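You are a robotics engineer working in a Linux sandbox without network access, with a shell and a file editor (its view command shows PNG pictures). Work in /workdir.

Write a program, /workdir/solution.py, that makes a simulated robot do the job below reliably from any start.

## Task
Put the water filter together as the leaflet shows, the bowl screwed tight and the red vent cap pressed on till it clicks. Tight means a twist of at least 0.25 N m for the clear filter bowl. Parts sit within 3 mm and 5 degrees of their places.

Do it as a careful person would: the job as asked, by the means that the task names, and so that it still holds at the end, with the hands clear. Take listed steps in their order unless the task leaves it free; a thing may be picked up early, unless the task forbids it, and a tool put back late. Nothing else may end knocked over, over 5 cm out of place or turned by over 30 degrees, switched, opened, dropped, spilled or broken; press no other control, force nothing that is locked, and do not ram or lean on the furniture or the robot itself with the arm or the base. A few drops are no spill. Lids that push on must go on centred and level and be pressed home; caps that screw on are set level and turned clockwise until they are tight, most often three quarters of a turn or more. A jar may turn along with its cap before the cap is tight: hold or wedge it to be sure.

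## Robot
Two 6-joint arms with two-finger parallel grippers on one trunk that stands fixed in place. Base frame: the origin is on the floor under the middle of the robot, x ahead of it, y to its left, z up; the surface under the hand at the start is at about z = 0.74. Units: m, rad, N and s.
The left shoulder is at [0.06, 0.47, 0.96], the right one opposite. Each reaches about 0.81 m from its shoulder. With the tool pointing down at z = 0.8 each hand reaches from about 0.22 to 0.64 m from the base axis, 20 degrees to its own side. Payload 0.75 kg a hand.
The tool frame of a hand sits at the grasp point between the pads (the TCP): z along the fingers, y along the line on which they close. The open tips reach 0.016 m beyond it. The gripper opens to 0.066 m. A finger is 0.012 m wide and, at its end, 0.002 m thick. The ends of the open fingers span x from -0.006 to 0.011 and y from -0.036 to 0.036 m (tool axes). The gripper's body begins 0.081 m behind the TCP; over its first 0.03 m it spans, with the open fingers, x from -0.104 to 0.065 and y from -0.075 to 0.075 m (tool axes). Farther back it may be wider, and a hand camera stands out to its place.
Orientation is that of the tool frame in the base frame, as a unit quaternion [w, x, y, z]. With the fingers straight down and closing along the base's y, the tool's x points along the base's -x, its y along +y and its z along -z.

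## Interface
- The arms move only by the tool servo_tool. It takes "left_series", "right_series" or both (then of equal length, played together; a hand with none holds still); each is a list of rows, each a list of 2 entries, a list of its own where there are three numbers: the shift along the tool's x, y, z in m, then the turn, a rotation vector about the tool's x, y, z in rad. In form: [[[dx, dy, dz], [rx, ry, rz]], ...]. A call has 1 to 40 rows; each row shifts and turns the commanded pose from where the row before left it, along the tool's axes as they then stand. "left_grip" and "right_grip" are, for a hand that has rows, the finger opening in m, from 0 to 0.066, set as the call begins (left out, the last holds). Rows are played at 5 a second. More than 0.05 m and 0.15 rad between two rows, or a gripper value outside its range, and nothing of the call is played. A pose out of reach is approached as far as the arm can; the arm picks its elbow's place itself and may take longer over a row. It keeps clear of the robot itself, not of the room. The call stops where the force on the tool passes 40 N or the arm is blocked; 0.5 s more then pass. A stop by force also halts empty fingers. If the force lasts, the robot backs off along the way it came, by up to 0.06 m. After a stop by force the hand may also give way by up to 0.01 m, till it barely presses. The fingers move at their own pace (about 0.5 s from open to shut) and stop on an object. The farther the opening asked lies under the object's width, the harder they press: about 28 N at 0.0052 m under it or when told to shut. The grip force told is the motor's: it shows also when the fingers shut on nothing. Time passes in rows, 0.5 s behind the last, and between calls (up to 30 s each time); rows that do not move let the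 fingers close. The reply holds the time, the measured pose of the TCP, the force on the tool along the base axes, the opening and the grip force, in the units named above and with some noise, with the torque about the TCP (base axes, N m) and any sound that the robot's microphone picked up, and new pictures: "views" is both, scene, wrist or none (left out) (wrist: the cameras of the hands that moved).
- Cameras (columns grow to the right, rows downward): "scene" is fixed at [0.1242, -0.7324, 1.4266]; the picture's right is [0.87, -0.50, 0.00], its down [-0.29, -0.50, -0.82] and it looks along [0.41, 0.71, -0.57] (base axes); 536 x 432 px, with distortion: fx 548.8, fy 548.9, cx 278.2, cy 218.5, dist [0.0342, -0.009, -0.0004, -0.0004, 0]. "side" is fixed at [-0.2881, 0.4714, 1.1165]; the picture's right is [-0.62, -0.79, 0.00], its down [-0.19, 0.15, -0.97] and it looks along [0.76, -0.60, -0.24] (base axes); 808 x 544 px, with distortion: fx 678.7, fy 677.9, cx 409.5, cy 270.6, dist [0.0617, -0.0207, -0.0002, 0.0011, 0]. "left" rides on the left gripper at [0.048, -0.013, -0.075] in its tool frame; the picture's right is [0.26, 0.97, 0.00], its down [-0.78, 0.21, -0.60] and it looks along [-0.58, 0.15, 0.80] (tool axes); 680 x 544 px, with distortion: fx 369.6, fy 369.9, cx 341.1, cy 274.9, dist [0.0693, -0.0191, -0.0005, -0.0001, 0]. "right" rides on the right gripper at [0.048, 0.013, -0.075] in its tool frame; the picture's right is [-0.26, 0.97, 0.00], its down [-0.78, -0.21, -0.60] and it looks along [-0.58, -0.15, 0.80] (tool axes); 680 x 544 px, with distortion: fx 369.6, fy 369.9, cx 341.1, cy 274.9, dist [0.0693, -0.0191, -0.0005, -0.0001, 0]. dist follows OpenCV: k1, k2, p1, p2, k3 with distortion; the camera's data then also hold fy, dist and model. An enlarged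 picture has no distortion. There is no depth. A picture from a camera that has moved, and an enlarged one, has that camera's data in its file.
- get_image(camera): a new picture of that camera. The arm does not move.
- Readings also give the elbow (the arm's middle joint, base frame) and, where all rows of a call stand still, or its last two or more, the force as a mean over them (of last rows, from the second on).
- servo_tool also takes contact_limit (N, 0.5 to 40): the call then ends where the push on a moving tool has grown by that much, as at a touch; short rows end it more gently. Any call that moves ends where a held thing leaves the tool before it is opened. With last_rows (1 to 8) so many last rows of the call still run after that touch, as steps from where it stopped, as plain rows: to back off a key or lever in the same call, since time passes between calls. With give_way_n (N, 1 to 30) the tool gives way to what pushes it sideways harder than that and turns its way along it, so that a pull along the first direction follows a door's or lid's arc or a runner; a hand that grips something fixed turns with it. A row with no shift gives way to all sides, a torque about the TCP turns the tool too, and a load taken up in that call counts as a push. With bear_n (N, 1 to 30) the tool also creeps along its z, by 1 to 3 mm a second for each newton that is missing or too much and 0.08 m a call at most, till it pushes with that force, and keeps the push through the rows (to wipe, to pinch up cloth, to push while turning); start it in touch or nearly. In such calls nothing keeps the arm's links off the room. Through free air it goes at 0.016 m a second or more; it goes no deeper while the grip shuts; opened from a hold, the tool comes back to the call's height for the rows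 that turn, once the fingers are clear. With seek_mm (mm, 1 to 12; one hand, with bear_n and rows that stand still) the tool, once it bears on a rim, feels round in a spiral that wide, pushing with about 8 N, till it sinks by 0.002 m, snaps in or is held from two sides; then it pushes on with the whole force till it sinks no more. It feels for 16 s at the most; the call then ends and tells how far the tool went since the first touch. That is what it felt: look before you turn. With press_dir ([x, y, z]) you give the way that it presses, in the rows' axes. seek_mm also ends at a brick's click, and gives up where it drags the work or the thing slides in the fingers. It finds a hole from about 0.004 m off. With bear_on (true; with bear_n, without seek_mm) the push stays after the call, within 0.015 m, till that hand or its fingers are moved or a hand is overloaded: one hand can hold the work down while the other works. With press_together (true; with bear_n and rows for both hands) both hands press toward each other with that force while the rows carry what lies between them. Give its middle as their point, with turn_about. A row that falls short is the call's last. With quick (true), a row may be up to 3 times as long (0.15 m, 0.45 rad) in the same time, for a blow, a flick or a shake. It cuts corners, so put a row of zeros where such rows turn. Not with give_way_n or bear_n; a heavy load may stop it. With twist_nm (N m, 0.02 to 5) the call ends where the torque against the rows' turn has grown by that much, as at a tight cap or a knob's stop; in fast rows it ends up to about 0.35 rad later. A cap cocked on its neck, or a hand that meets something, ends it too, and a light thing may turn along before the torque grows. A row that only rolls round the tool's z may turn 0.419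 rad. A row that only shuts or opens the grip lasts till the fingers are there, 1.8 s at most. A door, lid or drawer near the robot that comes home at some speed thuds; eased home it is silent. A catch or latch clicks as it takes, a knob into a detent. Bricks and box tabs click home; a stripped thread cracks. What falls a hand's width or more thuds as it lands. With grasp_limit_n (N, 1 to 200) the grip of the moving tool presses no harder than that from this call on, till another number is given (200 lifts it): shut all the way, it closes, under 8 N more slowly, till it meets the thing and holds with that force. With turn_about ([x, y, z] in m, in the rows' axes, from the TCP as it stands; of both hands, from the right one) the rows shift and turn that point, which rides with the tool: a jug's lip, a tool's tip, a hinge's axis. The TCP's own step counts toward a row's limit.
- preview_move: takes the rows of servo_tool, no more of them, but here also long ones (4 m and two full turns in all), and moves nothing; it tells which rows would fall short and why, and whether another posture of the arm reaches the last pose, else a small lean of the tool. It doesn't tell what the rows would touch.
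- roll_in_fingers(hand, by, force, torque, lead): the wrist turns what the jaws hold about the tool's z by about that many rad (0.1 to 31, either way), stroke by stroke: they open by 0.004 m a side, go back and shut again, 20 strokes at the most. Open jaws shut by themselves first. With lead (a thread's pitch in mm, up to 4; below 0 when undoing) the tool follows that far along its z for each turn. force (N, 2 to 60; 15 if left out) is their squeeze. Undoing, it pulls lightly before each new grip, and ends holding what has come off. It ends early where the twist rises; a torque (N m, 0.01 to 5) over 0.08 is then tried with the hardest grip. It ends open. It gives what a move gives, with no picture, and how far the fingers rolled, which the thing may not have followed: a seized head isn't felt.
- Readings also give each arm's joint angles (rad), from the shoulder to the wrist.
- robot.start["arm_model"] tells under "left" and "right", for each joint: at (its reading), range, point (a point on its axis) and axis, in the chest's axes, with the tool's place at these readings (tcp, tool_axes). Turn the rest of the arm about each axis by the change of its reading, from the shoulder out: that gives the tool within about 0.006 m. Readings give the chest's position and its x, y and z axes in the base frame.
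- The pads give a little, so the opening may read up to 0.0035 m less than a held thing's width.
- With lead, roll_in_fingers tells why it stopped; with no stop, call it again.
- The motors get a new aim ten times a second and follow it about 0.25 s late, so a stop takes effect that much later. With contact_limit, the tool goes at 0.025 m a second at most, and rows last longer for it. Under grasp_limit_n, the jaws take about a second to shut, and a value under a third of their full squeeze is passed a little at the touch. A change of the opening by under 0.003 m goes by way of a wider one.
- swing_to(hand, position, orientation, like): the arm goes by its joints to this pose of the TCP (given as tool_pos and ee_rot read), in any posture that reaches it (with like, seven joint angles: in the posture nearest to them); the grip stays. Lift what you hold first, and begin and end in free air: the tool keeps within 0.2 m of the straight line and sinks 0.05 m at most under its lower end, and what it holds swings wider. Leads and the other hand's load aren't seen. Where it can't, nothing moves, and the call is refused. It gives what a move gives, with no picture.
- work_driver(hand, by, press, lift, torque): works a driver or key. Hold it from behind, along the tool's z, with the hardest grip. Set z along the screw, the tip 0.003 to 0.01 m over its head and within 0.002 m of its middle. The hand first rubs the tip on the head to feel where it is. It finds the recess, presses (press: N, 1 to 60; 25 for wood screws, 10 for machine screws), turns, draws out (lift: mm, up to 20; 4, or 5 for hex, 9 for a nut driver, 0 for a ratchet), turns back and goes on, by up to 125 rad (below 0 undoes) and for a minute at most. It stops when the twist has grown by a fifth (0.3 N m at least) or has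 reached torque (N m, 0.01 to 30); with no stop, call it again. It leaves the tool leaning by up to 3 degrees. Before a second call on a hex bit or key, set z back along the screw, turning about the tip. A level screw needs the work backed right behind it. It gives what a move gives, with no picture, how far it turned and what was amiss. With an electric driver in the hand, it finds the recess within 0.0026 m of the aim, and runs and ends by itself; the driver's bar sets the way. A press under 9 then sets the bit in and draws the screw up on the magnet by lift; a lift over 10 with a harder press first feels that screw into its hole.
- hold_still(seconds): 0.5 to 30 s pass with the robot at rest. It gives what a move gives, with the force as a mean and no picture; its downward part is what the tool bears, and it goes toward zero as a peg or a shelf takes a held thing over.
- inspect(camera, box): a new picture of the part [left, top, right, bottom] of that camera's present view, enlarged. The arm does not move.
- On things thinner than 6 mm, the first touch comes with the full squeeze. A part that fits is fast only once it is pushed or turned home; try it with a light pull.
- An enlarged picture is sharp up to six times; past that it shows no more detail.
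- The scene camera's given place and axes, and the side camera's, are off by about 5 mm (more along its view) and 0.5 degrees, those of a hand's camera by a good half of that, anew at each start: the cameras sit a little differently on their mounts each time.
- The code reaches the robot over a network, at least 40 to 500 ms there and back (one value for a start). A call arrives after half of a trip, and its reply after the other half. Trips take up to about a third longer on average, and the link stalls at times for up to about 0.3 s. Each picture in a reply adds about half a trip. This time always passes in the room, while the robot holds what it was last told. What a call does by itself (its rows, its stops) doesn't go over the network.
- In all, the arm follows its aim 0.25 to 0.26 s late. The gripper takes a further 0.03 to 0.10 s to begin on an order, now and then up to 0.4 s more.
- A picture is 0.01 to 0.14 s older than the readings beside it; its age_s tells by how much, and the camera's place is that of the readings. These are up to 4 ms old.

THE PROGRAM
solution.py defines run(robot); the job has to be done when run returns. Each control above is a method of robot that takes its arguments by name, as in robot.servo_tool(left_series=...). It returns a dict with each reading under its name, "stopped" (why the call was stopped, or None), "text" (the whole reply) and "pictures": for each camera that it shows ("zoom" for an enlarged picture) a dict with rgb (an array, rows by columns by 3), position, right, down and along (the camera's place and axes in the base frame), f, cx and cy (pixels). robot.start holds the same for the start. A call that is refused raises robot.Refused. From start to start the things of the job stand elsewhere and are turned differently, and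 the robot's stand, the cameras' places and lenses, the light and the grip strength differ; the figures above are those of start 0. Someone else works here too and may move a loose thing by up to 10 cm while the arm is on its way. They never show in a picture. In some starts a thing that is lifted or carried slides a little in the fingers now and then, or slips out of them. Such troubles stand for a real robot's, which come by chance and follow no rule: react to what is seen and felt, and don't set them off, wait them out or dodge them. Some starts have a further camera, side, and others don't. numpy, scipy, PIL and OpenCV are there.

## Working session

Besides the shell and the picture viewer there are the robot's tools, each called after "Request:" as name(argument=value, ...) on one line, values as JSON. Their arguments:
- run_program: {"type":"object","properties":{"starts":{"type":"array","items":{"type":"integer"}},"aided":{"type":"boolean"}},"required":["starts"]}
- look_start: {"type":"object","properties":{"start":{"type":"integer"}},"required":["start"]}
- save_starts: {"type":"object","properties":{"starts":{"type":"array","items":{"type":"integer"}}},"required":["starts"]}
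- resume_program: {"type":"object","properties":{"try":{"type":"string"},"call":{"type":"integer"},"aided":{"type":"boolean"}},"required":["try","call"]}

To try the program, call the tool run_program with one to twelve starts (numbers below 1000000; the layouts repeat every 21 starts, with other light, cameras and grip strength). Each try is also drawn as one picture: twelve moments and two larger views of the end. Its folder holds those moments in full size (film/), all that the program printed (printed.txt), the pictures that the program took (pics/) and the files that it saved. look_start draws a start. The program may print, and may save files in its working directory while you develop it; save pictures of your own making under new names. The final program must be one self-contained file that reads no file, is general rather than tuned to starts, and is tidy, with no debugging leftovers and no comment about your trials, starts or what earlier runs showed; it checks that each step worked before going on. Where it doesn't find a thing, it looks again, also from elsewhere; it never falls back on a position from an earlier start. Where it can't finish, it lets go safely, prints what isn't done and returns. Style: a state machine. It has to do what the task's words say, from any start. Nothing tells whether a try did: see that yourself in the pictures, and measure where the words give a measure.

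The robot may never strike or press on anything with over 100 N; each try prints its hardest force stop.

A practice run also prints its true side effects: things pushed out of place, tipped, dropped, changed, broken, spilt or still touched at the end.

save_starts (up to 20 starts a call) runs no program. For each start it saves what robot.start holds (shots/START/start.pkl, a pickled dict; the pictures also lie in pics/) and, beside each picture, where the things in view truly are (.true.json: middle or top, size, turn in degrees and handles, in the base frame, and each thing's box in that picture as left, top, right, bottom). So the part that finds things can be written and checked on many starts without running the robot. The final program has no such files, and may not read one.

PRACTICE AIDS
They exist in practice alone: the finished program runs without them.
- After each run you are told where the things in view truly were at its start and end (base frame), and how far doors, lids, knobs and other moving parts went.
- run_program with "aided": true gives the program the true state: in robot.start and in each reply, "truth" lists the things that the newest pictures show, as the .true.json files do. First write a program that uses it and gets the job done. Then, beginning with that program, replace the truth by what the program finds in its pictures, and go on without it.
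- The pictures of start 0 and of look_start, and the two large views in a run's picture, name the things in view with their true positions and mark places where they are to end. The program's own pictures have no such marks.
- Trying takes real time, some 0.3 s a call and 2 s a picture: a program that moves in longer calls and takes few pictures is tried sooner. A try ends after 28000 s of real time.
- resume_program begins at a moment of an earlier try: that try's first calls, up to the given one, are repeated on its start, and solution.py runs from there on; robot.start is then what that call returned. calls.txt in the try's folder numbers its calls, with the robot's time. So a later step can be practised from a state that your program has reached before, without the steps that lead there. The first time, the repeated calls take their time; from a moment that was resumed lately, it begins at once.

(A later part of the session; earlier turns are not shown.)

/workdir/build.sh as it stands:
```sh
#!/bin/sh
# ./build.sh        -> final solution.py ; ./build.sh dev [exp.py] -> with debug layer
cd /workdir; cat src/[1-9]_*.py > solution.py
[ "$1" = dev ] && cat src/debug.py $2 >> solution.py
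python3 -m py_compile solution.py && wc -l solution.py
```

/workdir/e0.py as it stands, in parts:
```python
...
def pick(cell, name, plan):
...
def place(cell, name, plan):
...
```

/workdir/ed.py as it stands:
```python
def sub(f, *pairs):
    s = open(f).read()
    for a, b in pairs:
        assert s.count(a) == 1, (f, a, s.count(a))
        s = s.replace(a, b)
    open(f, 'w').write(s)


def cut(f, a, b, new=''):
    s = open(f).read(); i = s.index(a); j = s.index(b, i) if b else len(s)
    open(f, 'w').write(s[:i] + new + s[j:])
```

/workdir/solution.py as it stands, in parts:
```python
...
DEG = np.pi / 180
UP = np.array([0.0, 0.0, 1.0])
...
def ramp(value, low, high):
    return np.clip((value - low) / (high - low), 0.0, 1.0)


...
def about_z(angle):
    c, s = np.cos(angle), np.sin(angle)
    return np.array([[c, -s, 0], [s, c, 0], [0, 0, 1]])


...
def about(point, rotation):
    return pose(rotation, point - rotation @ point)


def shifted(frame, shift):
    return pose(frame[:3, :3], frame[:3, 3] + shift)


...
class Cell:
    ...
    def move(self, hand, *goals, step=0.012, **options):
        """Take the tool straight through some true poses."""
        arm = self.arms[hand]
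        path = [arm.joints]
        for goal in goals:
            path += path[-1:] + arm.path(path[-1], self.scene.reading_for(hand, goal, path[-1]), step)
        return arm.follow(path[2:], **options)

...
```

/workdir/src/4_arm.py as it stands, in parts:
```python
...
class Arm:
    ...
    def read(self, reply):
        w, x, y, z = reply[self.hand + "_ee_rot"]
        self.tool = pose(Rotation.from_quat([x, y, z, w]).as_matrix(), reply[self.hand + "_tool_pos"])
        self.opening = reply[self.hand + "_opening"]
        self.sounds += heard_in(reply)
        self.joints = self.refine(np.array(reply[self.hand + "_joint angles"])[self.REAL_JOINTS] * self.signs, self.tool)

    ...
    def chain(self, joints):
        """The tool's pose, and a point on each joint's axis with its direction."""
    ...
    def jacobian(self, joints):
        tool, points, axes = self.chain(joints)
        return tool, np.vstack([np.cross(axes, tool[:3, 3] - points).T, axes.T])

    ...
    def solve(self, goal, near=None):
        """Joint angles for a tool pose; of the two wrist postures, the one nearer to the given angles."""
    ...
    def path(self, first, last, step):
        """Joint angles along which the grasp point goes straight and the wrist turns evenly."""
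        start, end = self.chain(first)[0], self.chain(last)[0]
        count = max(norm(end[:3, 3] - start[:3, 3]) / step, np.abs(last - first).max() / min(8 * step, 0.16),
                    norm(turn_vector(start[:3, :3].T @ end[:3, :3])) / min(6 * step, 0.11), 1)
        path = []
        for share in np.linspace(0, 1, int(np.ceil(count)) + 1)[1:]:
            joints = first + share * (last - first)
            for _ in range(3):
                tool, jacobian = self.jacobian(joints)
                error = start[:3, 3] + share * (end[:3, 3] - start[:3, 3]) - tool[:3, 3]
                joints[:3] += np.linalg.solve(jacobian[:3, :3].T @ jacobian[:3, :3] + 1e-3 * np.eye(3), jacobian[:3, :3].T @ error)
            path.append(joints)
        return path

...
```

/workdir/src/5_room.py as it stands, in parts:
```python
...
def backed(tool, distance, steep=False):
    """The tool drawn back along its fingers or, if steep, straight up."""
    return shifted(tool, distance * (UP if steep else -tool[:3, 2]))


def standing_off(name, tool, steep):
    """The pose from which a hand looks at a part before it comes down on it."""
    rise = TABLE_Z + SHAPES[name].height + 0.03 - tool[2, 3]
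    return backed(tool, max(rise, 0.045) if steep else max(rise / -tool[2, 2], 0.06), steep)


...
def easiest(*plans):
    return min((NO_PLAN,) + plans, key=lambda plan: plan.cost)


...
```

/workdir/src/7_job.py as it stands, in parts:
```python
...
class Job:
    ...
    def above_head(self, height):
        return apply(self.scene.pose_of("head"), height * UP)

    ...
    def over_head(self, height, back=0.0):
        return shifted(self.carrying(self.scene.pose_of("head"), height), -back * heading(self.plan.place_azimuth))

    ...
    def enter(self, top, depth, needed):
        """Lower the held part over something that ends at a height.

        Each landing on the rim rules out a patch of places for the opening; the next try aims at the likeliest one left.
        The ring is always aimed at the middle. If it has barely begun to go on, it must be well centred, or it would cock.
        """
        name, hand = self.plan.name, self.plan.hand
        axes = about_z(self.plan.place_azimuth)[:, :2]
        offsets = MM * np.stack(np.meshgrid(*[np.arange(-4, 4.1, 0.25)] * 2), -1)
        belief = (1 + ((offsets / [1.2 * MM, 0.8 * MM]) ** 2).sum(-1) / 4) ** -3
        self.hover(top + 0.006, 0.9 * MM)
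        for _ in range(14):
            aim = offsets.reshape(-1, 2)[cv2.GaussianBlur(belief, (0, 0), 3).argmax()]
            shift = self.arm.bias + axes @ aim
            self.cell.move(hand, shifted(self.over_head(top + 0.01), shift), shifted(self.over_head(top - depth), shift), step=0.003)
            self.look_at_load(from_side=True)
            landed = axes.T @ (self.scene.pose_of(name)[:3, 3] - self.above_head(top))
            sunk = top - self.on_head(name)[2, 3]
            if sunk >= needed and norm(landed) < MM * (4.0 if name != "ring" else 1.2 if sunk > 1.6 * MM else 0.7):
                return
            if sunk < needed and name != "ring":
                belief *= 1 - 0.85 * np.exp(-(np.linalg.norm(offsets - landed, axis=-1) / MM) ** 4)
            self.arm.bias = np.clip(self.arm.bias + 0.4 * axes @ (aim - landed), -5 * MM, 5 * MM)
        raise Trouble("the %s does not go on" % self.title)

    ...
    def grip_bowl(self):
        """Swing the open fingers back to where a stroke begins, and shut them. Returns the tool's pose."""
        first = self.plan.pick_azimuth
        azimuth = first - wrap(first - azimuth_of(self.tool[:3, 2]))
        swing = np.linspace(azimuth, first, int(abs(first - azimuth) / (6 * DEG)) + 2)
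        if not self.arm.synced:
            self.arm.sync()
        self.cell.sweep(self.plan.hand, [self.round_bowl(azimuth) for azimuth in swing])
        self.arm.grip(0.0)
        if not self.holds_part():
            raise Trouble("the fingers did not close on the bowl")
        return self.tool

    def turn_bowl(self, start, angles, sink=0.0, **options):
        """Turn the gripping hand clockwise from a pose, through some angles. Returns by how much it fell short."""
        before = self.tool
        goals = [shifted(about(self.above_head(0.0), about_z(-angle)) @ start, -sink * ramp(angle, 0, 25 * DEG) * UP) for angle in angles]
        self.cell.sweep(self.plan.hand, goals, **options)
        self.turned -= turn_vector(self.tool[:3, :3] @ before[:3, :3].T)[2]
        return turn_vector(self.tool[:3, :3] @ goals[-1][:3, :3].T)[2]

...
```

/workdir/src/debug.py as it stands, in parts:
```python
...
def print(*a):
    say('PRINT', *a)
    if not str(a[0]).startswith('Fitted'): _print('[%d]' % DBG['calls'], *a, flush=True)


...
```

```bash
cd /workdir && cat src/5_room.py; ./build.sh; awk 'length>130{print FILENAME": "FNR": "length}' src/[1-9]_*.py; python3 -m pyflakes solution.py 2>&1 | head
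```

```text
# ---------------------------------------------------------------- room to move

def span(x, y, z):
    """The corners of a box, from its ranges in mm."""
    return MM * np.array([[a, b, c] for a in x for b in y for c in z], float)


@lru_cache(maxsize=None)
def hand_pieces(hand, opening_mm):
    """The hand in its tool frame: two fingers, then rails, camera, bracket and body."""
    camera = -13 if hand == "left" else 13
    boxes = [((-26, 26), (-75, 75), (-104, -77)), ((36, 66), (camera - 16, camera + 16), (-100, -72)),
             ((-106, -58), (-24, 24), (-150, -96)), ((-58, -30), (-14, 14), (-145, -112)),
             ((-34, 34), (-34, 34), (-228, -80))]
    return [Piece(finger(side, opening_mm * MM, True), "black") for side in (-1, 1)] + [Piece(span(*box)) for box in boxes]


PLATFORM_EDGE = np.array([[x, y, 0.83] for x in (0.14, 0.19) for y in np.arange(-0.34, 0.35, 0.03)])


def round_a_pipe(scene):
    """Whether the ring lies round one of the pipes that run from the head down into the table."""
    x, y, _ = apply(inverse(scene.pose_of("head")), scene.pose_of("ring")[:3, 3])
    return np.hypot(x, abs(y) - PIPE_FOOT) < 25 * MM


def gap_to(pieces, frame, points):
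    """A lower bound on the distance from convex pieces at a pose to a set of points."""
    local = apply(inverse(frame), points[np.linalg.norm(points - frame[:3, 3], axis=1) < 0.28])
    if not len(local):
        return 0.05
    return min(float((local @ piece.planes[:, :3].T + piece.planes[:, 3]).max(1).min()) for piece in pieces)


def lowest(pieces, frame):
    return min(float(apply(frame, piece.points)[:, 2].min()) for piece in pieces)


def gap_to_line(first, last, points):
    share = np.clip((points - first) @ (last - first) / norm(last - first) ** 2, 0, 1)
    return float(np.linalg.norm(points - first - share[:, None] * (last - first), axis=1).min())


class Room:
    """What one hand has to keep clear of, with what it may be carrying."""

    def __init__(self, scene, hand, opening, ignore=(), other_arm=True, floor=0.0):
        self.arm = scene.arms[hand]
        self.mishaps = [mishap[1:] for mishap in scene.mishaps if mishap[0] == hand]
        self.pieces = list(hand_pieces(hand, round(opening / MM)))
        clouds = [PLATFORM_EDGE]
        for name in set(scene.anchors) - set(ignore):
            if scene.parent(name) == hand:
                self.pieces.append(Piece(apply(scene.local(name), skin(name))))
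            else:
                clouds.append(apply(scene.pose_of(name), skin(name)))
        self.points = np.vstack(clouds)
        self.above_floor = self.points[self.points[:, 2] > floor]
        self.other = next(arm for arm in scene.arms.values() if arm is not self.arm) if other_arm else None

    def clearance(self, tool):
        """How far the hand and forearm stay from things. Fingers and load may pass those below the floor."""
        joints = self.arm.chain(self.arm.solve(tool))[1]
        body, ends = self.pieces[2:7], self.pieces[:2] + self.pieces[7:]
        gaps = [gap_to(ends, tool, self.above_floor), lowest(ends, tool) - TABLE_Z + 0.013,
                gap_to(body, tool, self.points), lowest(body, tool) - TABLE_Z,
                gap_to_line(joints[2], joints[3], self.points) - 0.04]
        if self.other:
            other_tool, other_joints, _ = self.other.chain(self.other.joints)
            line = np.vstack([np.linspace(other_joints[2], other_joints[3], 8), np.linspace(other_joints[3], other_tool[:3, 3], 6)])
            gaps += [gap_to_line(joints[2], joints[3], line) - 0.11, gap_to_line(joints[3], tool[:3, 3], line) - 0.15]
        return min(gaps)


# ---------------------------------------------------------------- choosing a hold

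@dataclass
class Hold:
    """How a part is taken: the point of the jaws that lies on its axis and how high up that is (mm),
    the leans to choose from (degrees), and the opening before and during the hold."""
    pad: tuple
    height: float
    leans: tuple
    opening: float
    width: float


ANY_LEAN = (30, 35, 25, 40, 45, 50, 20, 15)
HOLDS = {
    "ring": Hold((6.5, 27.6, 15.5), 5, (45, 50, 40), 0.018, 0.003),
    "yellow": Hold((3.0, 0, 4.0), 28, ANY_LEAN, 0.056, 0.042),
    "green": Hold((3.0, 0, 4.0), 19, ANY_LEAN, 0.056, 0.042),
    "bowl": Hold((3.0, 0, 4.0), 48, (35, 40, 45, 30, 50, 25), WIDE_OPEN, 0.0575),
    "cap": Hold((4.0, 0, 11.0), 11, ANY_LEAN, 0.029, 0.017),
}

# Heights of a part's foot over the head's base: at home, and where it passes the top of the assembly.
SEATS = {"ring": BLOCK_TOP, "yellow": NECK_TOP, "green": NECK_TOP + 48 * MM, "bowl": 38.5 * MM, "cap": BOWL_TOP}
ENTRIES = {"ring": TUBE_TOP, "yellow": TUBE_TOP, "green": TUBE_TOP, "bowl": TUBE_TOP, "cap": 157 * MM}
THREAD_START, THREAD_PITCH = 47.5 * MM, 3 * MM
THREAD_LENGTH = 2 * np.pi * (THREAD_START - SEATS["bowl"]) / THREAD_PITCH
TIP_CLEARANCE = 3.0 * MM
FINGERTIP = MM * np.array([8.0, 0.0, 16.5])
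PRESS_OPENINGS = {"ring": 0.053, "yellow": 0.028, "green": 0.028, "cap": 0.005}


def holding(name, frame, azimuth, lean, side, cant=0.0):
    """The tool's pose when it holds a part that rests at a pose. The fingertips keep above what it rests on.

    A cant rolls the jaws about their heading, which lifts one finger over what stands beside the part.
    """
    hold = HOLDS[name]
    x, y, z = MM * np.array(hold.pad)
    canting = turn(cant * heading(azimuth))
    rotation = canting @ leaning(azimuth, lean)
    point = apply(frame, hold.height * MM * UP) - side * y * unit(np.cross(frame[:3, 2], heading(azimuth)))
    tool = pose(rotation, point - rotation @ [x, 0, z])
    tips = apply(tool, finger(1 if rotation[2, 1] < 0 else -1, hold.opening, False))[:, 2].min()
    rise = max(lowest(SHAPES[name].pieces[:1], frame) + TIP_CLEARANCE - tips, 0.0)
    return shifted(tool, rise / np.cos(cant) * canting[:, 2])


def squared(name, local):
    """How a part between the open fingers comes to sit in them as they shut: flat against both."""
    return about(MM * np.array(HOLDS[name].pad) * [1, 0, 1], turn_between(local[:3, 2], unit(local[:3, 2] * [1, 0, 1]))) @ local


def bringing(local, frame, azimuth):
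    """The tool's pose, turned to an azimuth, that brings a part to a pose. Local is how the part sits in the hand."""
    x, _, z = about_z(-azimuth) @ frame[:3, 2]
    rotation = about_z(azimuth) @ about_y(np.arctan2(x, z) - np.arctan2(local[0, 2], local[2, 2]))
    rotation = turn_between(rotation @ local[:3, 2], frame[:3, 2]) @ rotation
    return pose(rotation, frame[:3, 3] - rotation @ local[:3, 3])


def pressing(name, foot, azimuth, lean):
    """The tool's pose with the fingertips on top of a part, on either side of its axis."""
    rotation = leaning(azimuth, lean)
    return pose(rotation, foot + SHAPES[name].height * UP - rotation @ FINGERTIP)


def turning(foot, azimuth, lean):
    """The tool's pose with the bowl deep between the fingers, for turning it."""
    rotation = leaning(azimuth, lean)
    return pose(rotation, foot + 64 * MM * UP - rotation @ (MM * np.array([3.0, 0.0, -4.0])))


def sides_of(name):
    """The ring is taken by its wall, so that it stays round, and may then lie to either side."""
    return (1, -1) if HOLDS[name].pad[1] else (1,)


def backed(tool, distance, steep=False):
    """The tool drawn back along its fingers or, if steep, straight up."""
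    return shifted(tool, distance * (UP if steep else -tool[:3, 2]))


def standing_off(name, tool, steep):
    """The pose from which a hand looks at a part before it comes down on it."""
    rise = TABLE_Z + SHAPES[name].height + 0.03 - tool[2, 3]
    return backed(tool, max(rise, 0.045) if steep else max(rise / -tool[2, 2], 0.06), steep)


def strain(arm, tool):
    """How awkward a pose is for an arm; infinite if it is out of reach."""
    joints = arm.solve(tool)
    stretch = arm.stretch(tool)
    if stretch > 0.985 or arm.margin(joints) < 0.08:
        return np.inf
    return 4 * ramp(stretch, 0.93, 0.985) ** 2 + 3 * ramp(-abs(joints[4]), -0.3, -0.1) + 0.2 * abs(joints[3])


def crowding(clearance):
    return np.inf if clearance < 0.5 * MM else 6 * ramp(-clearance, -0.016, -0.0005) ** 2


def lies(frame):
    return abs(frame[2, 2]) < 0.95


def best_azimuth(room, poses_at, name, frame, shunned=np.zeros(3)):
    """The cost and azimuth of the easiest way to go through some poses at a part. The jaws go across one that lies.

    Ways that have failed before cost more, and so do those along a shunned direction.
    """
    place = frame[:3, 3]
    ahead = azimuth_of(place - room.arm.shoulder)
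    if name != "ring" and lies(frame):
        skews = [0] if name == "bowl" else [0, 12, -12]
        offsets = wrap(azimuth_of(frame[:3, 2]) + np.add.outer([0, 180], skews).ravel() * DEG - ahead)
        shunned = 15 * np.cross(frame[:3, 2], UP)
    else:
        offsets = np.arange(-105, 106, 7.5) * DEG
        ahead += np.pi * (poses_at(ahead)[0][:3, 2] @ heading(ahead) < 0)
    best = np.inf, None
    for offset in sorted(offsets, key=abs):
        azimuth = ahead + offset
        poses = poses_at(azimuth)
        cost = 0.6 * abs(offset) + abs(heading(azimuth) @ shunned) + max(strain(room.arm, tool) for tool in poses)
        cost += sum(0.3 + (abs(wrap(way - azimuth)) < 12 * DEG) for where, way in room.mishaps if norm(where - place) < 0.02)
        if cost < best[0]:
            cost += crowding(min(room.clearance(tool) for tool in poses))
            best = min(best, (cost, azimuth), key=lambda option: option[0])
    return best


@dataclass
class Plan:
    """One carry of a part: how it is picked, and how it goes to the head or to a pose of rest on the table."""
    cost: float
    name: str
    hand: str
    lean: float
    pick_azimuth: float
    place_azimuth: float = 0.0
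    side: int = 1
    cant: float = 0.0
    steep: bool = False
    rest: np.ndarray = None

    def grasp(self, frame):
        return holding(self.name, frame, self.pick_azimuth, self.lean, self.side, self.cant)


NO_PLAN = Plan(np.inf, None, None, 0.0, 0.0)


def easiest(*plans):
    return min((NO_PLAN,) + plans, key=lambda plan: plan.cost)


def rooms_for(scene, name):
    """The room that each hand has when it goes for a part."""
    return {hand: Room(scene, hand, HOLDS[name].opening, [name], other_arm=False) for hand in HANDS}


def plan_pick(room, name, frame, lean, side, cant=0.0):
    """The easiest way to a part that rests at a pose: along the fingers or, if steep, straight down."""
    def way(steep):
        def poses_at(azimuth):
            tool = holding(name, frame, azimuth, lean, side, cant)
            return [tool, backed(tool, 0.015, steep), backed(tool, 0.035, steep), standing_off(name, tool, steep), backed(tool, 0.03, True)]

        cost, azimuth = best_azimuth(room, poses_at, name, frame)
        return Plan(cost + steep, name, room.arm.hand, lean, azimuth, side=side, cant=cant, steep=steep)

    along = way(False)
    return along if along.cost < 2.5 or abs(lean) > 41 * DEG or cant else easiest(along, way(True))


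def head_option(room, name, head, lean, side):
    def poses_at(azimuth):
        seated = holding(name, shifted(head, max(SEATS[name], NECK_TOP * (name == "ring")) * UP), azimuth, lean, side)
        return [seated, backed(seated, 0.04), holding(name, shifted(head, (ENTRIES[name] + 0.012) * UP), azimuth, lean, side)]

    return best_azimuth(room, poses_at, name, head)


def plan_direct(scene, name, frame):
    """The easiest way for one hand to take a part that stands at a pose to the head."""
    plans = []
    head = scene.pose_of("head")
    floor = head[2, 3] + (TUBE_TOP if name == "ring" else max(SEATS[name], NECK_TOP)) + 3 * MM
    for hand, room in rooms_for(scene, name).items():
        over_head = Room(scene, hand, HOLDS[name].opening, [name], other_arm=False, floor=floor)
        for (rank, lean), side in product(enumerate(np.array(HOLDS[name].leans) * DEG), sides_of(name)):
            cost, azimuth = head_option(over_head, name, head, lean, side)
            if cost < np.inf:
                pick = plan_pick(room, name, frame, lean, side)
                plans.append(replace(pick, cost=0.2 * rank + pick.cost + 1.5 * cost, place_azimuth=azimuth))
    return easiest(*plans)


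def free_spots(scene, name):
    """A few open places on the table that both hands reach, the most open first."""
    places = table_grid(0.02, (0.32, 0.47, -0.2, 0.21))
    others = np.vstack([apply(scene.pose_of(other), skin(other))[::3] for other in scene.anchors if other != name])
    openness = np.linalg.norm(places[:, None, :2] - others[:, :2], axis=2).min(1) - SHAPES[name].radius
    score = np.minimum(openness, 0.07) - 0.1 * np.linalg.norm(places[:, :2] - [0.39, 0.0], axis=1)
    spots = []
    while len(spots) < 4 and openness[score.argmax()] > 0.025 and score.max() > -1:
        spots.append(places[score.argmax()])
        score[np.linalg.norm(places - spots[-1], axis=1) < 0.07] = -1
    return spots


def plan_picks(scene, name, leans=None):
    """Every way to take a part from where it is, the easiest first. The jaws cant only where that is needed."""
    frame, rooms = scene.pose_of(name), rooms_for(scene, name).values()
    leans = np.array(leans or range(65 if name == "bowl" else 50, 19, -5)) * DEG
    picks = [plan_pick(room, name, frame, lean, side) for room, lean, side in product(rooms, leans, sides_of(name))]
    if easiest(*picks).cost > 3 and name != "ring":
        cants, cant_cost = ((12, 24, 36), 3.0) if lies(frame) else ((12,), 10.0)
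        for room, lean, cant in product(rooms, leans, np.outer(cants, [DEG, -DEG]).ravel()):
            pick = plan_pick(room, name, frame, lean, 1, cant)
            if pick.cost < np.inf and overlap(name, frame, pick) > 2.5 * MM:
                picks.append(replace(pick, cost=pick.cost + cant_cost * abs(cant)))
    return sorted(picks, key=lambda pick: pick.cost)


def overlap(name, frame, pick):
    """How far the fingertips reach down past the place where a part is to be held."""
    tips = apply(pick.grasp(frame), finger(1, 0, False)) - apply(frame, HOLDS[name].height * MM * UP)
    return -(tips @ turn(pick.cant * heading(pick.pick_azimuth))[:, 2]).min()


def plan_relay(scene, name):
    """The easiest way to take a part to a free spot on the table, from which it can go on to the head."""
    best = NO_PLAN
    picks, rooms = plan_picks(scene, name), rooms_for(scene, name)
    for spot in free_spots(scene, name):
        rest = resting(name, spot)
        onward = plan_direct(scene, name, rest).cost
        for pick in picks:
            if onward + pick.cost < best.cost:
                place = plan_pick(rooms[pick.hand], name, rest, pick.lean, pick.side)
                best = easiest(best, replace(pick, cost=onward + pick.cost + place.cost, place_azimuth=place.pick_azimuth, rest=rest))
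    return best


def free_rests(scene, name):
    """Poses to put a part down in, each with a cost: upright, or else lying so that a hand can stand it up next."""
    rests, rooms = [], rooms_for(scene, name).values()
    for spot in free_spots(scene, name):
        rests.append((0.0, resting(name, spot)))
        for azimuth in np.arange(-120, 121, 30) * DEG if name != "ring" else []:
            rest = resting(name, spot, azimuth + np.pi, 90 * DEG)
            tool = holding(name, rest, azimuth, 50 * DEG, 1)
            rests.append((8 + min(strain(room.arm, tool) + crowding(room.clearance(tool)) for room in rooms), rest))
    return sorted(rests, key=lambda option: option[0])


def best_rest(room, name, local, rests):
    """The cost and azimuth of the easiest way to put down a held part, and the pose that it is left in."""
    best = np.inf, None, None
    for rest_cost, rest in rests:
        def poses_at(azimuth):
            tool = bringing(local, rest, azimuth)
            return [tool, backed(tool, 0.03, steep=True), backed(tool, 0.06)]

        if rest_cost < best[0]:
            cost, azimuth = best_azimuth(room, poses_at, name, rest)
            best = min(best, (rest_cost + cost, azimuth, rest), key=lambda option: option[0])
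    return best


def plan_righting(scene, name):
    """The easiest way to get a part that has fallen to stand on the table again, or one step nearer to that."""
    best = NO_PLAN
    frame, rests, rooms = scene.pose_of(name), free_rests(scene, name), rooms_for(scene, name)
    for pick in plan_picks(scene, name, range(-60, 61, 10)):
        if pick.cost < best.cost:
            cost, azimuth, rest = best_rest(rooms[pick.hand], name, squared(name, inverse(pick.grasp(frame)) @ frame), rests)
            best = easiest(best, replace(pick, cost=pick.cost + cost, place_azimuth=azimuth, rest=rest))
    return best


def plan_carry(scene, name):
    """Plan to take a part to the head or, where that is awkward, first to a better spot."""
    direct = plan_direct(scene, name, scene.pose_of(name))
    relay = plan_relay(scene, name) if direct.cost > 5 else NO_PLAN
    return relay if relay.cost + 3 < direct.cost else direct


def neighbours(scene, first, second):
    return norm((scene.pose_of(first) - scene.pose_of(second))[:2, 3]) < 0.18


def plan_with_room(planner, scene, name, others):
    """A planner's plan for a part or, if another part makes that awkward, a plan to move the other one."""
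    plan = planner(scene, name)
    for other in others:
        if plan.cost > 7 and (neighbours(scene, other, name) or neighbours(scene, other, "head")):
            without = scene.copy()
            without.forget(other)
            if planner(without, name).cost < plan.cost - 3:
                relay = plan_relay(scene, other)
                if relay.cost < plan.cost + 2:
                    return relay
    return plan


def plan_next(scene, name, later):
    """Plan the next part's carry. First move a later part that it would shut in, or that is in its way."""
    afterward = scene.copy()
    afterward.put(name, pose(None, SEATS[name] * UP), ON_HEAD, "head")
    for other in later:
        if neighbours(scene, other, "head") and plan_picks(afterward, other)[0].cost > plan_picks(scene, other)[0].cost + 2.5:
            relay = plan_relay(scene, other)
            if relay.cost < np.inf:
                return relay
    return plan_with_room(plan_carry, scene, name, later)


def plan_press(scene, name):
    """The easiest way to press down a part that is on the head, with a finger on its high side if it is askew."""
    head, frame = scene.pose_of("head"), scene.pose_of(name)
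    floor = head[2, 3] + max(SEATS[name] + SHAPES[name].height, NECK_TOP) + 3 * MM
    feet = apply(head, SEATS[name] * UP), frame[:3, 3] + 0.02 * UP
    plans = []
    for hand in HANDS:
        room = Room(scene, hand, PRESS_OPENINGS[name], [name], other_arm=False, floor=floor)
        for rank, lean in enumerate(np.array(ANY_LEAN) * DEG):
            cost, azimuth = best_azimuth(room, lambda azimuth: [pressing(name, foot, azimuth, lean) for foot in feet],
                                         name, head, shunned=25 * frame[:3, 2])
            plans.append(Plan(cost + 0.2 * rank, name, hand, lean, azimuth, azimuth))
    return easiest(*plans)


def plan_strokes(scene, lean_cost, longest):
    """The easiest long stroke round the bowl on its neck. The more upright the hand, the more twist its grip passes on."""
    foot = scene.pose_of("bowl")[:3, 3]
    best = NO_PLAN
    for hand in HANDS:
        room = Room(scene, hand, WIDE_OPEN, PARTS[:4], other_arm=False)
        azimuths = azimuth_of(foot - room.arm.shoulder) + np.arange(40, -41, -5) * DEG
        for lean in np.arange(15, 56, 2.5) * DEG:
            tools = [turning(foot, azimuth, lean) for azimuth in azimuths]
            costs = np.array([strain(room.arm, tool) + crowding(room.clearance(tool)) for tool in tools])
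            for first, last in combinations(range(len(tools)), 2):
                angle = azimuths[first] - azimuths[last]
                cost = (1 + 0.6 * costs[first:last + 1].max() + lean_cost * lean) / min(angle, longest)
                best = easiest(best, Plan(cost, "bowl", hand, lean, azimuths[first], azimuths[last]))
    return best
2309 solution.py
src/4_arm.py: 119: 131
src/5_room.py: 72: 132
src/5_room.py: 244: 140
src/5_room.py: 319: 134
src/7_job.py: 322: 133
src/7_job.py: 404: 138
python3.13: No module named pyflakes
```

```bash
cd /workdir && cat > tmp/p.py <<'E'
from ed import *
sub('src/4_arm.py',
('''                joints[:3] += np.linalg.solve(jacobian[:3, :3].T @ jacobian[:3, :3] + 1e-3 * np.eye(3), jacobian[:3, :3].T @ error)
''','''                jacobian = jacobian[:3, :3]
                joints[:3] += np.linalg.solve(jacobian.T @ jacobian + 1e-3 * np.eye(3), jacobian.T @ error)
'''))
sub('src/5_room.py',
('''            other_tool, other_joints, _ = self.other.chain(self.other.joints)
            line = np.vstack([np.linspace(other_joints[2], other_joints[3], 8), np.linspace(other_joints[3], other_tool[:3, 3], 6)])
''','''            other_tool, (_, _, elbow, wrist, _, _), _ = self.other.chain(self.other.joints)
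            line = np.vstack([np.linspace(elbow, wrist, 8), np.linspace(wrist, other_tool[:3, 3], 6)])
'''),
('''            return [tool, backed(tool, 0.015, steep), backed(tool, 0.035, steep), standing_off(name, tool, steep), backed(tool, 0.03, True)]
''','''            on_the_way = [backed(tool, 0.015, steep), backed(tool, 0.035, steep), standing_off(name, tool, steep)]
            return [tool, *on_the_way, backed(tool, 0.03, steep=True)]
'''),
('''                best = easiest(best, replace(pick, cost=onward + pick.cost + place.cost, place_azimuth=place.pick_azimuth, rest=rest))
''','''                cost = onward + pick.cost + place.cost
                best = easiest(best, replace(pick, cost=cost, place_azimuth=place.pick_azimuth, rest=rest))
'''))
sub('src/7_job.py',
('''            self.cell.move(hand, shifted(self.over_head(top + 0.01), shift), shifted(self.over_head(top - depth), shift), step=0.003)
''','''            above, below = (shifted(self.over_head(height), shift) for height in (top + 0.01, top - depth))
            self.cell.move(hand, above, below, step=0.003)
'''),
('''        before = self.tool
        goals = [shifted(about(self.above_head(0.0), about_z(-angle)) @ start, -sink * ramp(angle, 0, 25 * DEG) * UP) for angle in angles]
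''','''        before, axis = self.tool, self.above_head(0.0)
        goals = [shifted(about(axis, about_z(-angle)) @ start, -sink * ramp(angle, 0, 25 * DEG) * UP) for angle in angles]
'''),
('''        swing = np.linspace(azimuth, first, int(abs(first - azimuth) / (6 * DEG)) + 2)
''','''        swing = np.linspace(azimuth, first, int(abs(first - azimuth) / (6 * DEG)) + 2)
'''))
E
PYTHONPATH=. python3 tmp/p.py; ./build.sh; awk 'length>128{print FILENAME": "FNR": "length}' src/[1-9]_*.py
python3 - <<'E'
import ast,re,collections
s=open('/workdir/solution.py').read(); t=ast.parse(s)
words=collections.Counter(re.findall(r'[A-Za-z_]\w*',s))
names=set()
for n in ast.walk(t):
    if isinstance(n,(ast.FunctionDef,ast.ClassDef)): names.add(n.name)
    if isinstance(n,ast.Name) and isinstance(n.ctx,ast.Store): names.add(n.id)
    if isinstance(n,ast.Attribute) and isinstance(n.ctx,ast.Store): names.add(n.attr)
    if isinstance(n,ast.alias): names.add(n.asname or n.name)
print([n for n in names if words[n]<2])
for f in ast.walk(t):
    if isinstance(f,ast.FunctionDef):
        st={n.id for n in ast.walk(f) if isinstance(n,ast.Name) and isinstance(n.ctx,ast.Store)}|{a.arg for a in f.args.args}
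        ld={n.id for n in ast.walk(f) if isinstance(n,ast.Name) and isinstance(n.ctx,ast.Load)}
        u=st-ld-{'_','self'}
        if u: print(f.name,u)
E
grep -n "open(\|import os\|truth\|pickle" solution.py
```

```text
2313 solution.py
src/3_scene.py: 139: 129
src/3_scene.py: 294: 129
src/7_job.py: 285: 130
[]
```

Request:
run_program(starts=[500010,500011,500012,500013,500014,500015,500016,500017,500018,500019,500020])

```text
start 500010: the program ran to its end; ended at 36 s after 10 calls; force stops 0; side effects: none; picture: runs/061_start500010/film.png
truly, at the start (base frame, m): black seal ring middle [0.51, 0.029, 0.744], turned -79.0 degrees; yellow softener cartridge middle [0.313, -0.025, 0.764], turned 174.0 degrees; green carbon cartridge middle [0.345, 0.261, 0.756], turned -19.0 degrees; clear filter bowl middle [0.502, -0.361, 0.799], turned -62.0 degrees; red vent cap middle [0.317, 0.095, 0.748], turned -83.0 degrees
truly, at the end (base frame, m): black seal ring middle [0.51, 0.029, 0.744], turned -79.0 degrees; yellow softener cartridge middle [0.313, -0.025, 0.764], turned 174.0 degrees; green carbon cartridge middle [0.345, 0.261, 0.756], turned -19.0 degrees; clear filter bowl middle [0.502, -0.361, 0.799], turned -62.0 degrees; red vent cap middle [0.317, 0.095, 0.748], turned -83.0 degrees
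The seal ring lies round a pipe that is fixed at both ends, and cannot be taken off it.
Not done: black seal ring, yellow softener cartridge, green carbon cartridge, clear filter bowl, red vent cap.

start 500011: the program ran to its end; ended at 728 s after 332 calls; force stops 0; side effects: none; picture: runs/061_start500011/film.png
truly, at the start (base frame, m): black seal ring middle [0.425, -0.067, 0.744], turned 76.0 degrees; yellow softener cartridge middle [0.362, -0.223, 0.764], turned 169.0 degrees; green carbon cartridge middle [0.48, 0.313, 0.756], turned 60.0 degrees; clear filter bowl middle [0.584, -0.244, 0.799], turned -175.0 degrees; red vent cap middle [0.516, 0.242, 0.748], turned 163.0 degrees
truly, at the end (base frame, m): black seal ring middle [0.52, -0.05, 0.774], turned 81.0 degrees; yellow softener cartridge middle [0.521, -0.05, 0.817], turned 17.0 degrees; green carbon cartridge middle [0.521, -0.051, 0.857], turned 23.0 degrees; clear filter bowl middle [0.52, -0.05, 0.838], turned 166.0 degrees; red vent cap middle [0.52, -0.05, 0.896], turned 142.0 degrees
Fitted: black seal ring.
Setback: the right hand was stopped on its way (stopped in row 11 (right hand): the held thing left the tool; the commanded pose is now the measured one).
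Fitted: yellow softener cartridge.
Setback: the green carbon cartridge has slid in the fingers.
Fitted: green carbon cartridge.
Fitted: clear filter bowl.
Fitted: red vent cap.
The filter is put together.

start 500012: the program ran to its end; ended at 36 s after 10 calls; force stops 0; side effects: none; picture: runs/061_start500012/film.png
truly, at the start (base frame, m): black seal ring middle [0.526, 0.053, 0.744], turned 8.0 degrees; yellow softener cartridge middle [0.463, -0.243, 0.764], turned -161.0 degrees; green carbon cartridge middle [0.436, 0.084, 0.756], turned 95.0 degrees; clear filter bowl middle [0.43, -0.038, 0.799], turned -157.0 degrees; red vent cap middle [0.375, 0.084, 0.748], turned -101.0 degrees
truly, at the end (base frame, m): black seal ring middle [0.526, 0.053, 0.744], turned 8.0 degrees; yellow softener cartridge middle [0.463, -0.243, 0.764], turned -161.0 degrees; green carbon cartridge middle [0.436, 0.084, 0.756], turned 95.0 degrees; clear filter bowl middle [0.43, -0.038, 0.799], turned -157.0 degrees; red vent cap middle [0.375, 0.084, 0.748], turned -101.0 degrees
The seal ring lies round a pipe that is fixed at both ends, and cannot be taken off it.
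Not done: black seal ring, yellow softener cartridge, green carbon cartridge, clear filter bowl, red vent cap.

start 500013: the program ran to its end; ended at 610 s after 266 calls; force stops 0; side effects: none; picture: runs/061_start500013/film.png
truly, at the start (base frame, m): black seal ring middle [0.495, -0.262, 0.744], turned -175.0 degrees; yellow softener cartridge middle [0.342, 0.0, 0.764], turned 80.0 degrees; green carbon cartridge middle [0.459, 0.038, 0.756], turned -147.0 degrees; clear filter bowl middle [0.558, -0.144, 0.799], turned 142.0 degrees; red vent cap middle [0.565, 0.143, 0.748], turned 162.0 degrees
truly, at the end (base frame, m): black seal ring middle [0.52, -0.05, 0.774], turned -176.0 degrees; yellow softener cartridge middle [0.52, -0.05, 0.817], turned 63.0 degrees; green carbon cartridge middle [0.521, -0.05, 0.857], turned -125.0 degrees; clear filter bowl middle [0.52, -0.05, 0.838], turned 120.0 degrees; red vent cap middle [0.52, -0.05, 0.896], turned 177.0 degrees
Fitted: black seal ring.
Fitted: yellow softener cartridge.
Fitted: green carbon cartridge.
Fitted: clear filter bowl.
Fitted: red vent cap.
The filter is put together.

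start 500014: the program ran to its end; ended at 596 s after 266 calls; force stops 0; side effects: none; picture: runs/061_start500014/film.png
truly, at the start (base frame, m): black seal ring middle [0.496, -0.175, 0.744], turned 107.0 degrees; yellow softener cartridge middle [0.396, 0.062, 0.764], turned 161.0 degrees; green carbon cartridge middle [0.373, 0.256, 0.756], turned 98.0 degrees; clear filter bowl middle [0.48, -0.282, 0.799], turned -53.0 degrees; red vent cap middle [0.45, 0.329, 0.748], turned 8.0 degrees
truly, at the end (base frame, m): black seal ring middle [0.57, 0.001, 0.774], turned 114.0 degrees; yellow softener cartridge middle [0.57, 0.001, 0.817], turned 122.0 degrees; green carbon cartridge middle [0.571, 0.0, 0.857], turned 90.0 degrees; clear filter bowl middle [0.57, 0.0, 0.838], turned -28.0 degrees; red vent cap middle [0.57, 0.0, 0.896], turned -14.0 degrees
Fitted: black seal ring.
Fitted: yellow softener cartridge.
Fitted: green carbon cartridge.
Fitted: clear filter bowl.
Fitted: red vent cap.
The filter is put together.

start 500015: the program ran to its end; ended at 602 s after 278 calls; force stops 0; side effects: none; picture: runs/061_start500015/film.png
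truly, at the start (base frame, m): black seal ring middle [0.409, 0.059, 0.744], turned -46.0 degrees; yellow softener cartridge middle [0.425, -0.219, 0.764], turned -5.0 degrees; green carbon cartridge middle [0.624, 0.151, 0.756], turned 133.0 degrees; clear filter bowl middle [0.505, -0.314, 0.799], turned 102.0 degrees; red vent cap middle [0.464, 0.242, 0.748], turned -8.0 degrees
truly, at the end (base frame, m): black seal ring middle [0.52, -0.049, 0.774], turned -38.0 degrees; yellow softener cartridge middle [0.52, -0.049, 0.817], turned -32.0 degrees; green carbon cartridge middle [0.521, -0.05, 0.857], turned 145.0 degrees; clear filter bowl middle [0.52, -0.05, 0.838], turned 79.0 degrees; red vent cap middle [0.52, -0.05, 0.896], turned -27.0 degrees
Fitted: black seal ring.
Setback: the yellow softener cartridge is not where it was.
Fitted: yellow softener cartridge.
Fitted: green carbon cartridge.
Fitted: clear filter bowl.
Fitted: red vent cap.
The filter is put together.

start 500016: the program ran to its end; ended at 791 s after 366 calls; force stops 0; side effects: none; picture: runs/061_start500016/film.png
truly, at the start (base frame, m): black seal ring middle [0.471, 0.038, 0.744], turned 12.0 degrees; yellow softener cartridge middle [0.483, -0.198, 0.764], turned -36.0 degrees; green carbon cartridge middle [0.61, -0.226, 0.756], turned -45.0 degrees; clear filter bowl middle [0.553, -0.32, 0.799], turned -118.0 degrees; red vent cap middle [0.51, 0.248, 0.748], turned 70.0 degrees
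truly, at the end (base frame, m): black seal ring middle [0.57, -0.1, 0.774], turned -4.0 degrees; yellow softener cartridge middle [0.571, -0.1, 0.817], turned -56.0 degrees; green carbon cartridge middle [0.569, -0.1, 0.857], turned 35.0 degrees; clear filter bowl middle [0.57, -0.1, 0.838], turned -95.0 degrees; red vent cap middle [0.57, -0.1, 0.896], turned 5.0 degrees
Fitted: black seal ring.
Fitted: yellow softener cartridge.
Setback: the green carbon cartridge has slid in the fingers.
Setback: the green carbon cartridge has slid in the fingers.
Setback: the green carbon cartridge has slid in the fingers.
Fitted: green carbon cartridge.
Fitted: clear filter bowl.
Fitted: red vent cap.
The filter is put together.

start 500017: the program ran to its end; ended at 673 s after 271 calls; force stops 0; side effects: none; picture: runs/061_start500017/film.png
truly, at the start (base frame, m): black seal ring middle [0.45, 0.196, 0.744], turned -108.0 degrees; yellow softener cartridge middle [0.365, -0.127, 0.764], turned -146.0 degrees; green carbon cartridge middle [0.526, 0.313, 0.756], turned -63.0 degrees; clear filter bowl middle [0.435, -0.005, 0.799], turned 127.0 degrees; red vent cap middle [0.487, 0.076, 0.748], turned 128.0 degrees
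truly, at the end (base frame, m): black seal ring middle [0.52, -0.05, 0.774], turned -166.0 degrees; yellow softener cartridge middle [0.52, -0.05, 0.817], turned -114.0 degrees; green carbon cartridge middle [0.521, -0.05, 0.857], turned -116.0 degrees; clear filter bowl middle [0.52, -0.05, 0.838], turned 96.0 degrees; red vent cap middle [0.52, -0.05, 0.896], turned 134.0 degrees
Setback: the black seal ring is not where it was.
Fitted: black seal ring.
Fitted: yellow softener cartridge.
Fitted: green carbon cartridge.
Fitted: clear filter bowl.
Fitted: red vent cap.
The filter is put together.

start 500018: the program ran to its end; ended at 597 s after 260 calls; force stops 0; side effects: none; picture: runs/061_start500018/film.png
truly, at the start (base frame, m): black seal ring middle [0.425, 0.198, 0.744], turned 140.0 degrees; yellow softener cartridge middle [0.447, -0.06, 0.764], turned -61.0 degrees; green carbon cartridge middle [0.362, -0.015, 0.756], turned 44.0 degrees; clear filter bowl middle [0.341, -0.217, 0.799], turned -121.0 degrees; red vent cap middle [0.555, 0.153, 0.748], turned 141.0 degrees
truly, at the end (base frame, m): black seal ring middle [0.52, -0.001, 0.774], turned 113.0 degrees; yellow softener cartridge middle [0.521, 0.0, 0.817], turned -40.0 degrees; green carbon cartridge middle [0.521, 0.0, 0.857], turned 57.0 degrees; clear filter bowl middle [0.52, 0.0, 0.838], turned -149.0 degrees; red vent cap middle [0.52, 0.0, 0.896], turned 127.0 degrees
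Fitted: black seal ring.
Fitted: yellow softener cartridge.
Fitted: green carbon cartridge.
Fitted: clear filter bowl.
Fitted: red vent cap.
The filter is put together.

start 500019: the program ran to its end; ended at 737 s after 298 calls; force stops 0; side effects: none; picture: runs/061_start500019/film.png
truly, at the start (base frame, m): black seal ring middle [0.466, 0.269, 0.744], turned 147.0 degrees; yellow softener cartridge middle [0.463, -0.109, 0.764], turned -14.0 degrees; green carbon cartridge middle [0.489, 0.136, 0.756], turned -143.0 degrees; clear filter bowl middle [0.557, -0.158, 0.799], turned 166.0 degrees; red vent cap middle [0.639, 0.316, 0.748], turned 33.0 degrees
truly, at the end (base frame, m): black seal ring middle [0.57, 0.05, 0.774], turned 129.0 degrees; yellow softener cartridge middle [0.57, 0.05, 0.817], turned 3.0 degrees; green carbon cartridge middle [0.571, 0.05, 0.857], turned -167.0 degrees; clear filter bowl middle [0.57, 0.05, 0.838], turned -172.0 degrees; red vent cap middle [0.57, 0.05, 0.896], turned -6.0 degrees
Setback: the black seal ring is not where it was.
Fitted: black seal ring.
Fitted: yellow softener cartridge.
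Fitted: green carbon cartridge.
Fitted: clear filter bowl.
Fitted: red vent cap.
The filter is put together.

start 500020: the program ran to its end; ended at 685 s after 296 calls; force stops 0; side effects: none; picture: runs/061_start500020/film.png
truly, at the start (base frame, m): black seal ring middle [0.593, -0.135, 0.744], turned -144.0 degrees; yellow softener cartridge middle [0.553, 0.186, 0.764], turned 119.0 degrees; green carbon cartridge middle [0.421, 0.171, 0.756], turned -65.0 degrees; clear filter bowl middle [0.449, 0.039, 0.799], turned -170.0 degrees; red vent cap middle [0.485, 0.162, 0.748], turned 124.0 degrees
truly, at the end (base frame, m): black seal ring middle [0.52, 0.0, 0.774], turned -146.0 degrees; yellow softener cartridge middle [0.521, 0.001, 0.817], turned 119.0 degrees; green carbon cartridge middle [0.521, 0.0, 0.857], turned -96.0 degrees; clear filter bowl middle [0.52, 0.0, 0.838], turned 154.0 degrees; red vent cap middle [0.52, 0.0, 0.896], turned 92.0 degrees
Fitted: black seal ring.
Fitted: yellow softener cartridge.
Fitted: green carbon cartridge.
Fitted: clear filter bowl.
Fitted: red vent cap.
The filter is put together.
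```

```bash
cd /workdir && mkdir -p bak/061 && cp -r src bak/061/ && cp solution.py bak/061/; ls runs/061_start500010 runs/061_start500010/pics
```

```text
runs/061_start500010:
calls.txt
film
film.png
pics
printed.txt
solution.py

runs/061_start500010/pics:
000_left.json
000_left.png
000_right.json
000_right.png
000_scene.json
000_scene.png
000_side.json
000_side.png
006_left.json
006_left.png
007_right.json
007_right.png
009_zoom.json
009_zoom.png
011_zoom.json
011_zoom.png
012_zoom.json
012_zoom.png
013_zoom.json
013_zoom.png
```

View /workdir/runs/061_start500010/film.png

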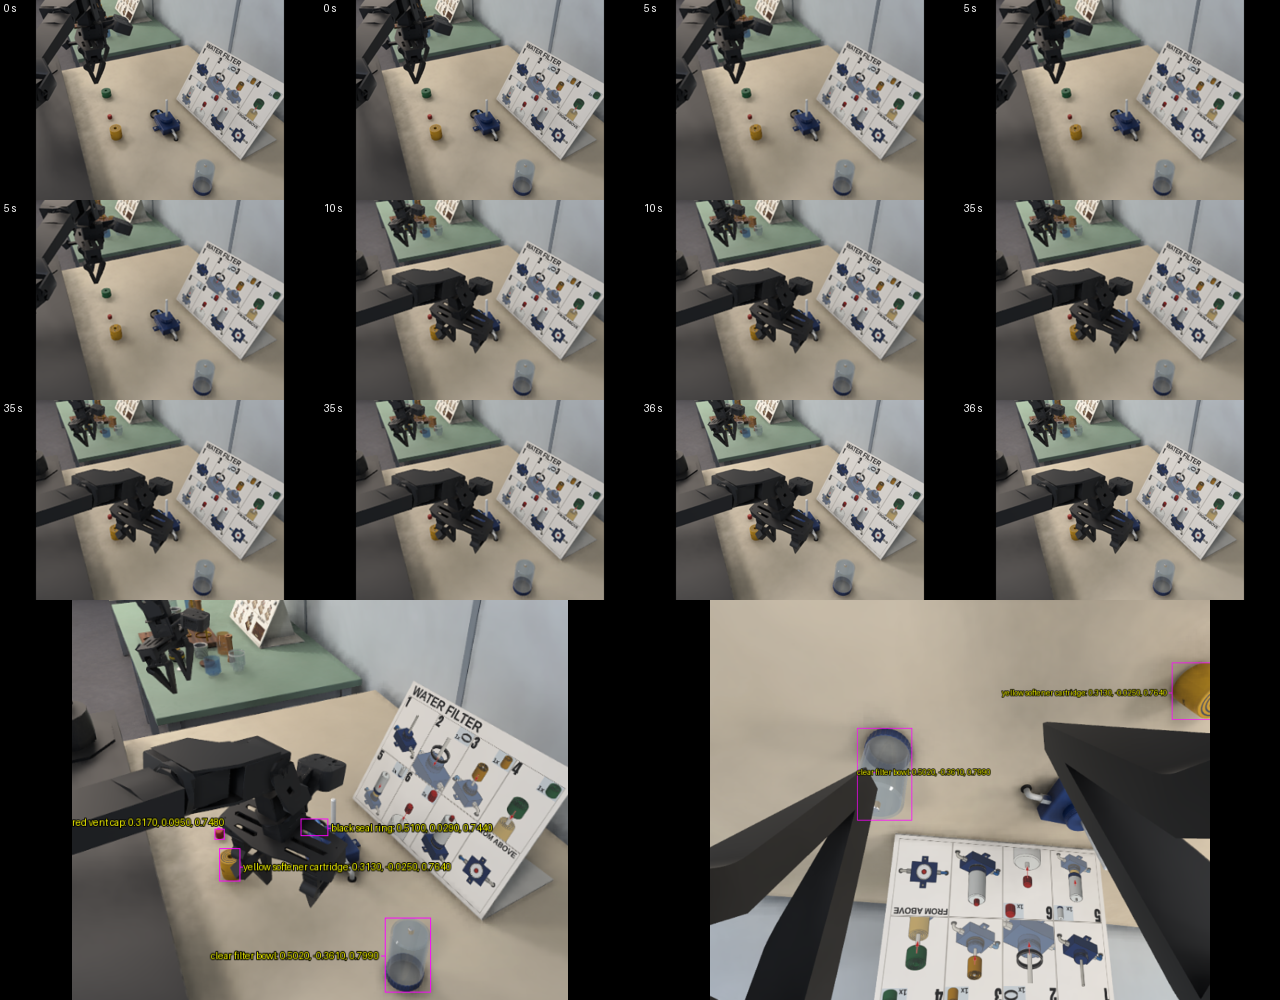

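View /workdir/runs/061_start500016/film.png

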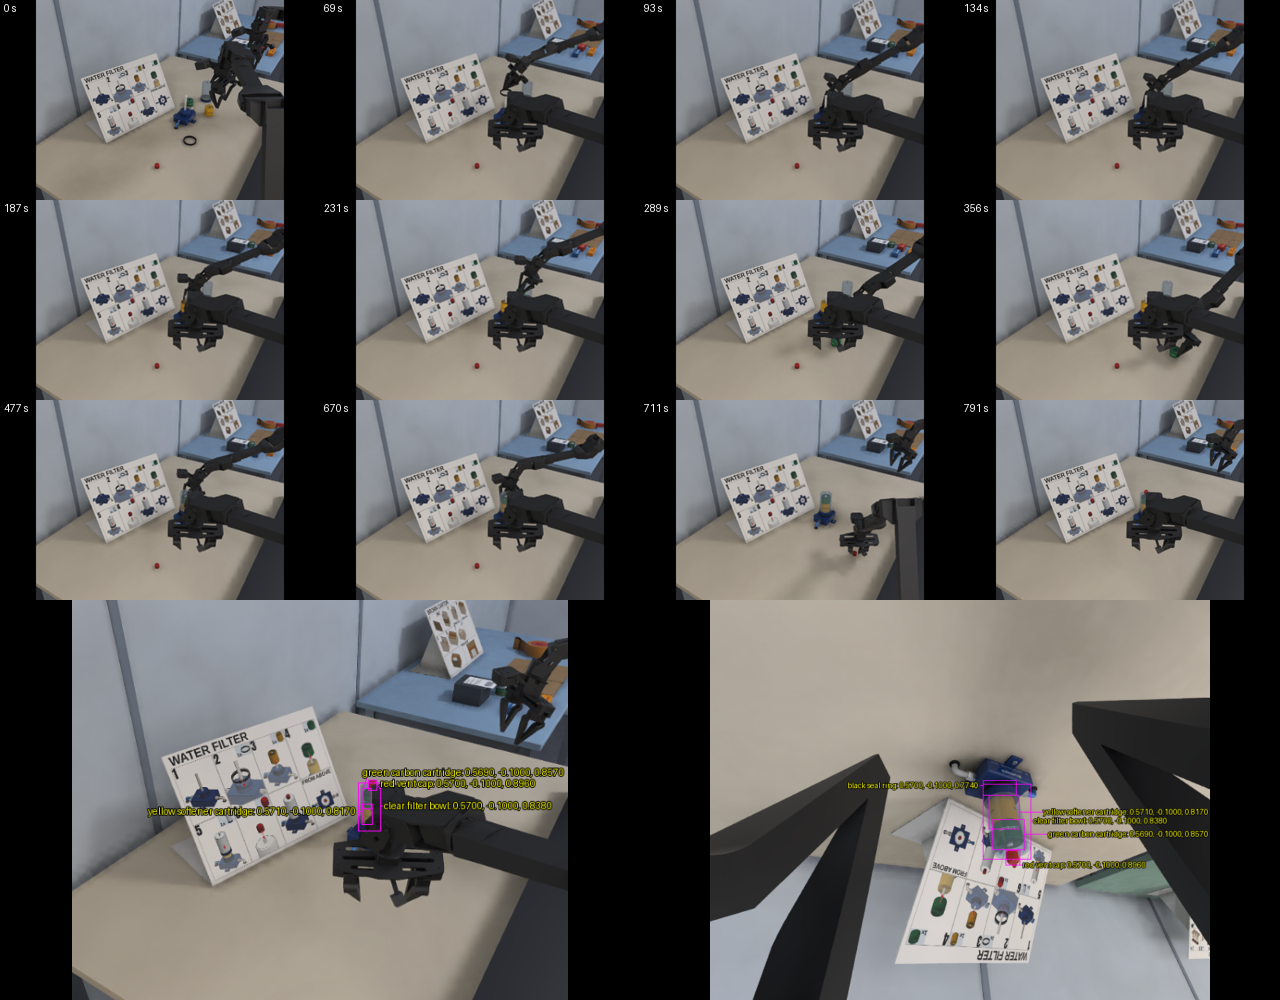

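```bash
cd /workdir && python3 - <<'E'
from PIL import Image
import glob
fs=sorted(glob.glob('runs/061_start500010/pics/*zoom.png'))+sorted(glob.glob('runs/061_start500012/pics/*zoom.png'))
print(fs)
ims=[Image.open(f).convert('RGB').resize((500,400)) for f in fs]
W=Image.new('RGB',(2000,800))
for i,m in enumerate(ims[:8]): W.paste(m,(i%4*500,i//4*400))
W.save('tmp/a.png')
E
```

```text
['runs/061_start500010/pics/009_zoom.png', 'runs/061_start500010/pics/011_zoom.png', 'runs/061_start500010/pics/012_zoom.png', 'runs/061_start500010/pics/013_zoom.png', 'runs/061_start500012/pics/008_zoom.png', 'runs/061_start500012/pics/010_zoom.png', 'runs/061_start500012/pics/011_zoom.png', 'runs/061_start500012/pics/012_zoom.png']
```

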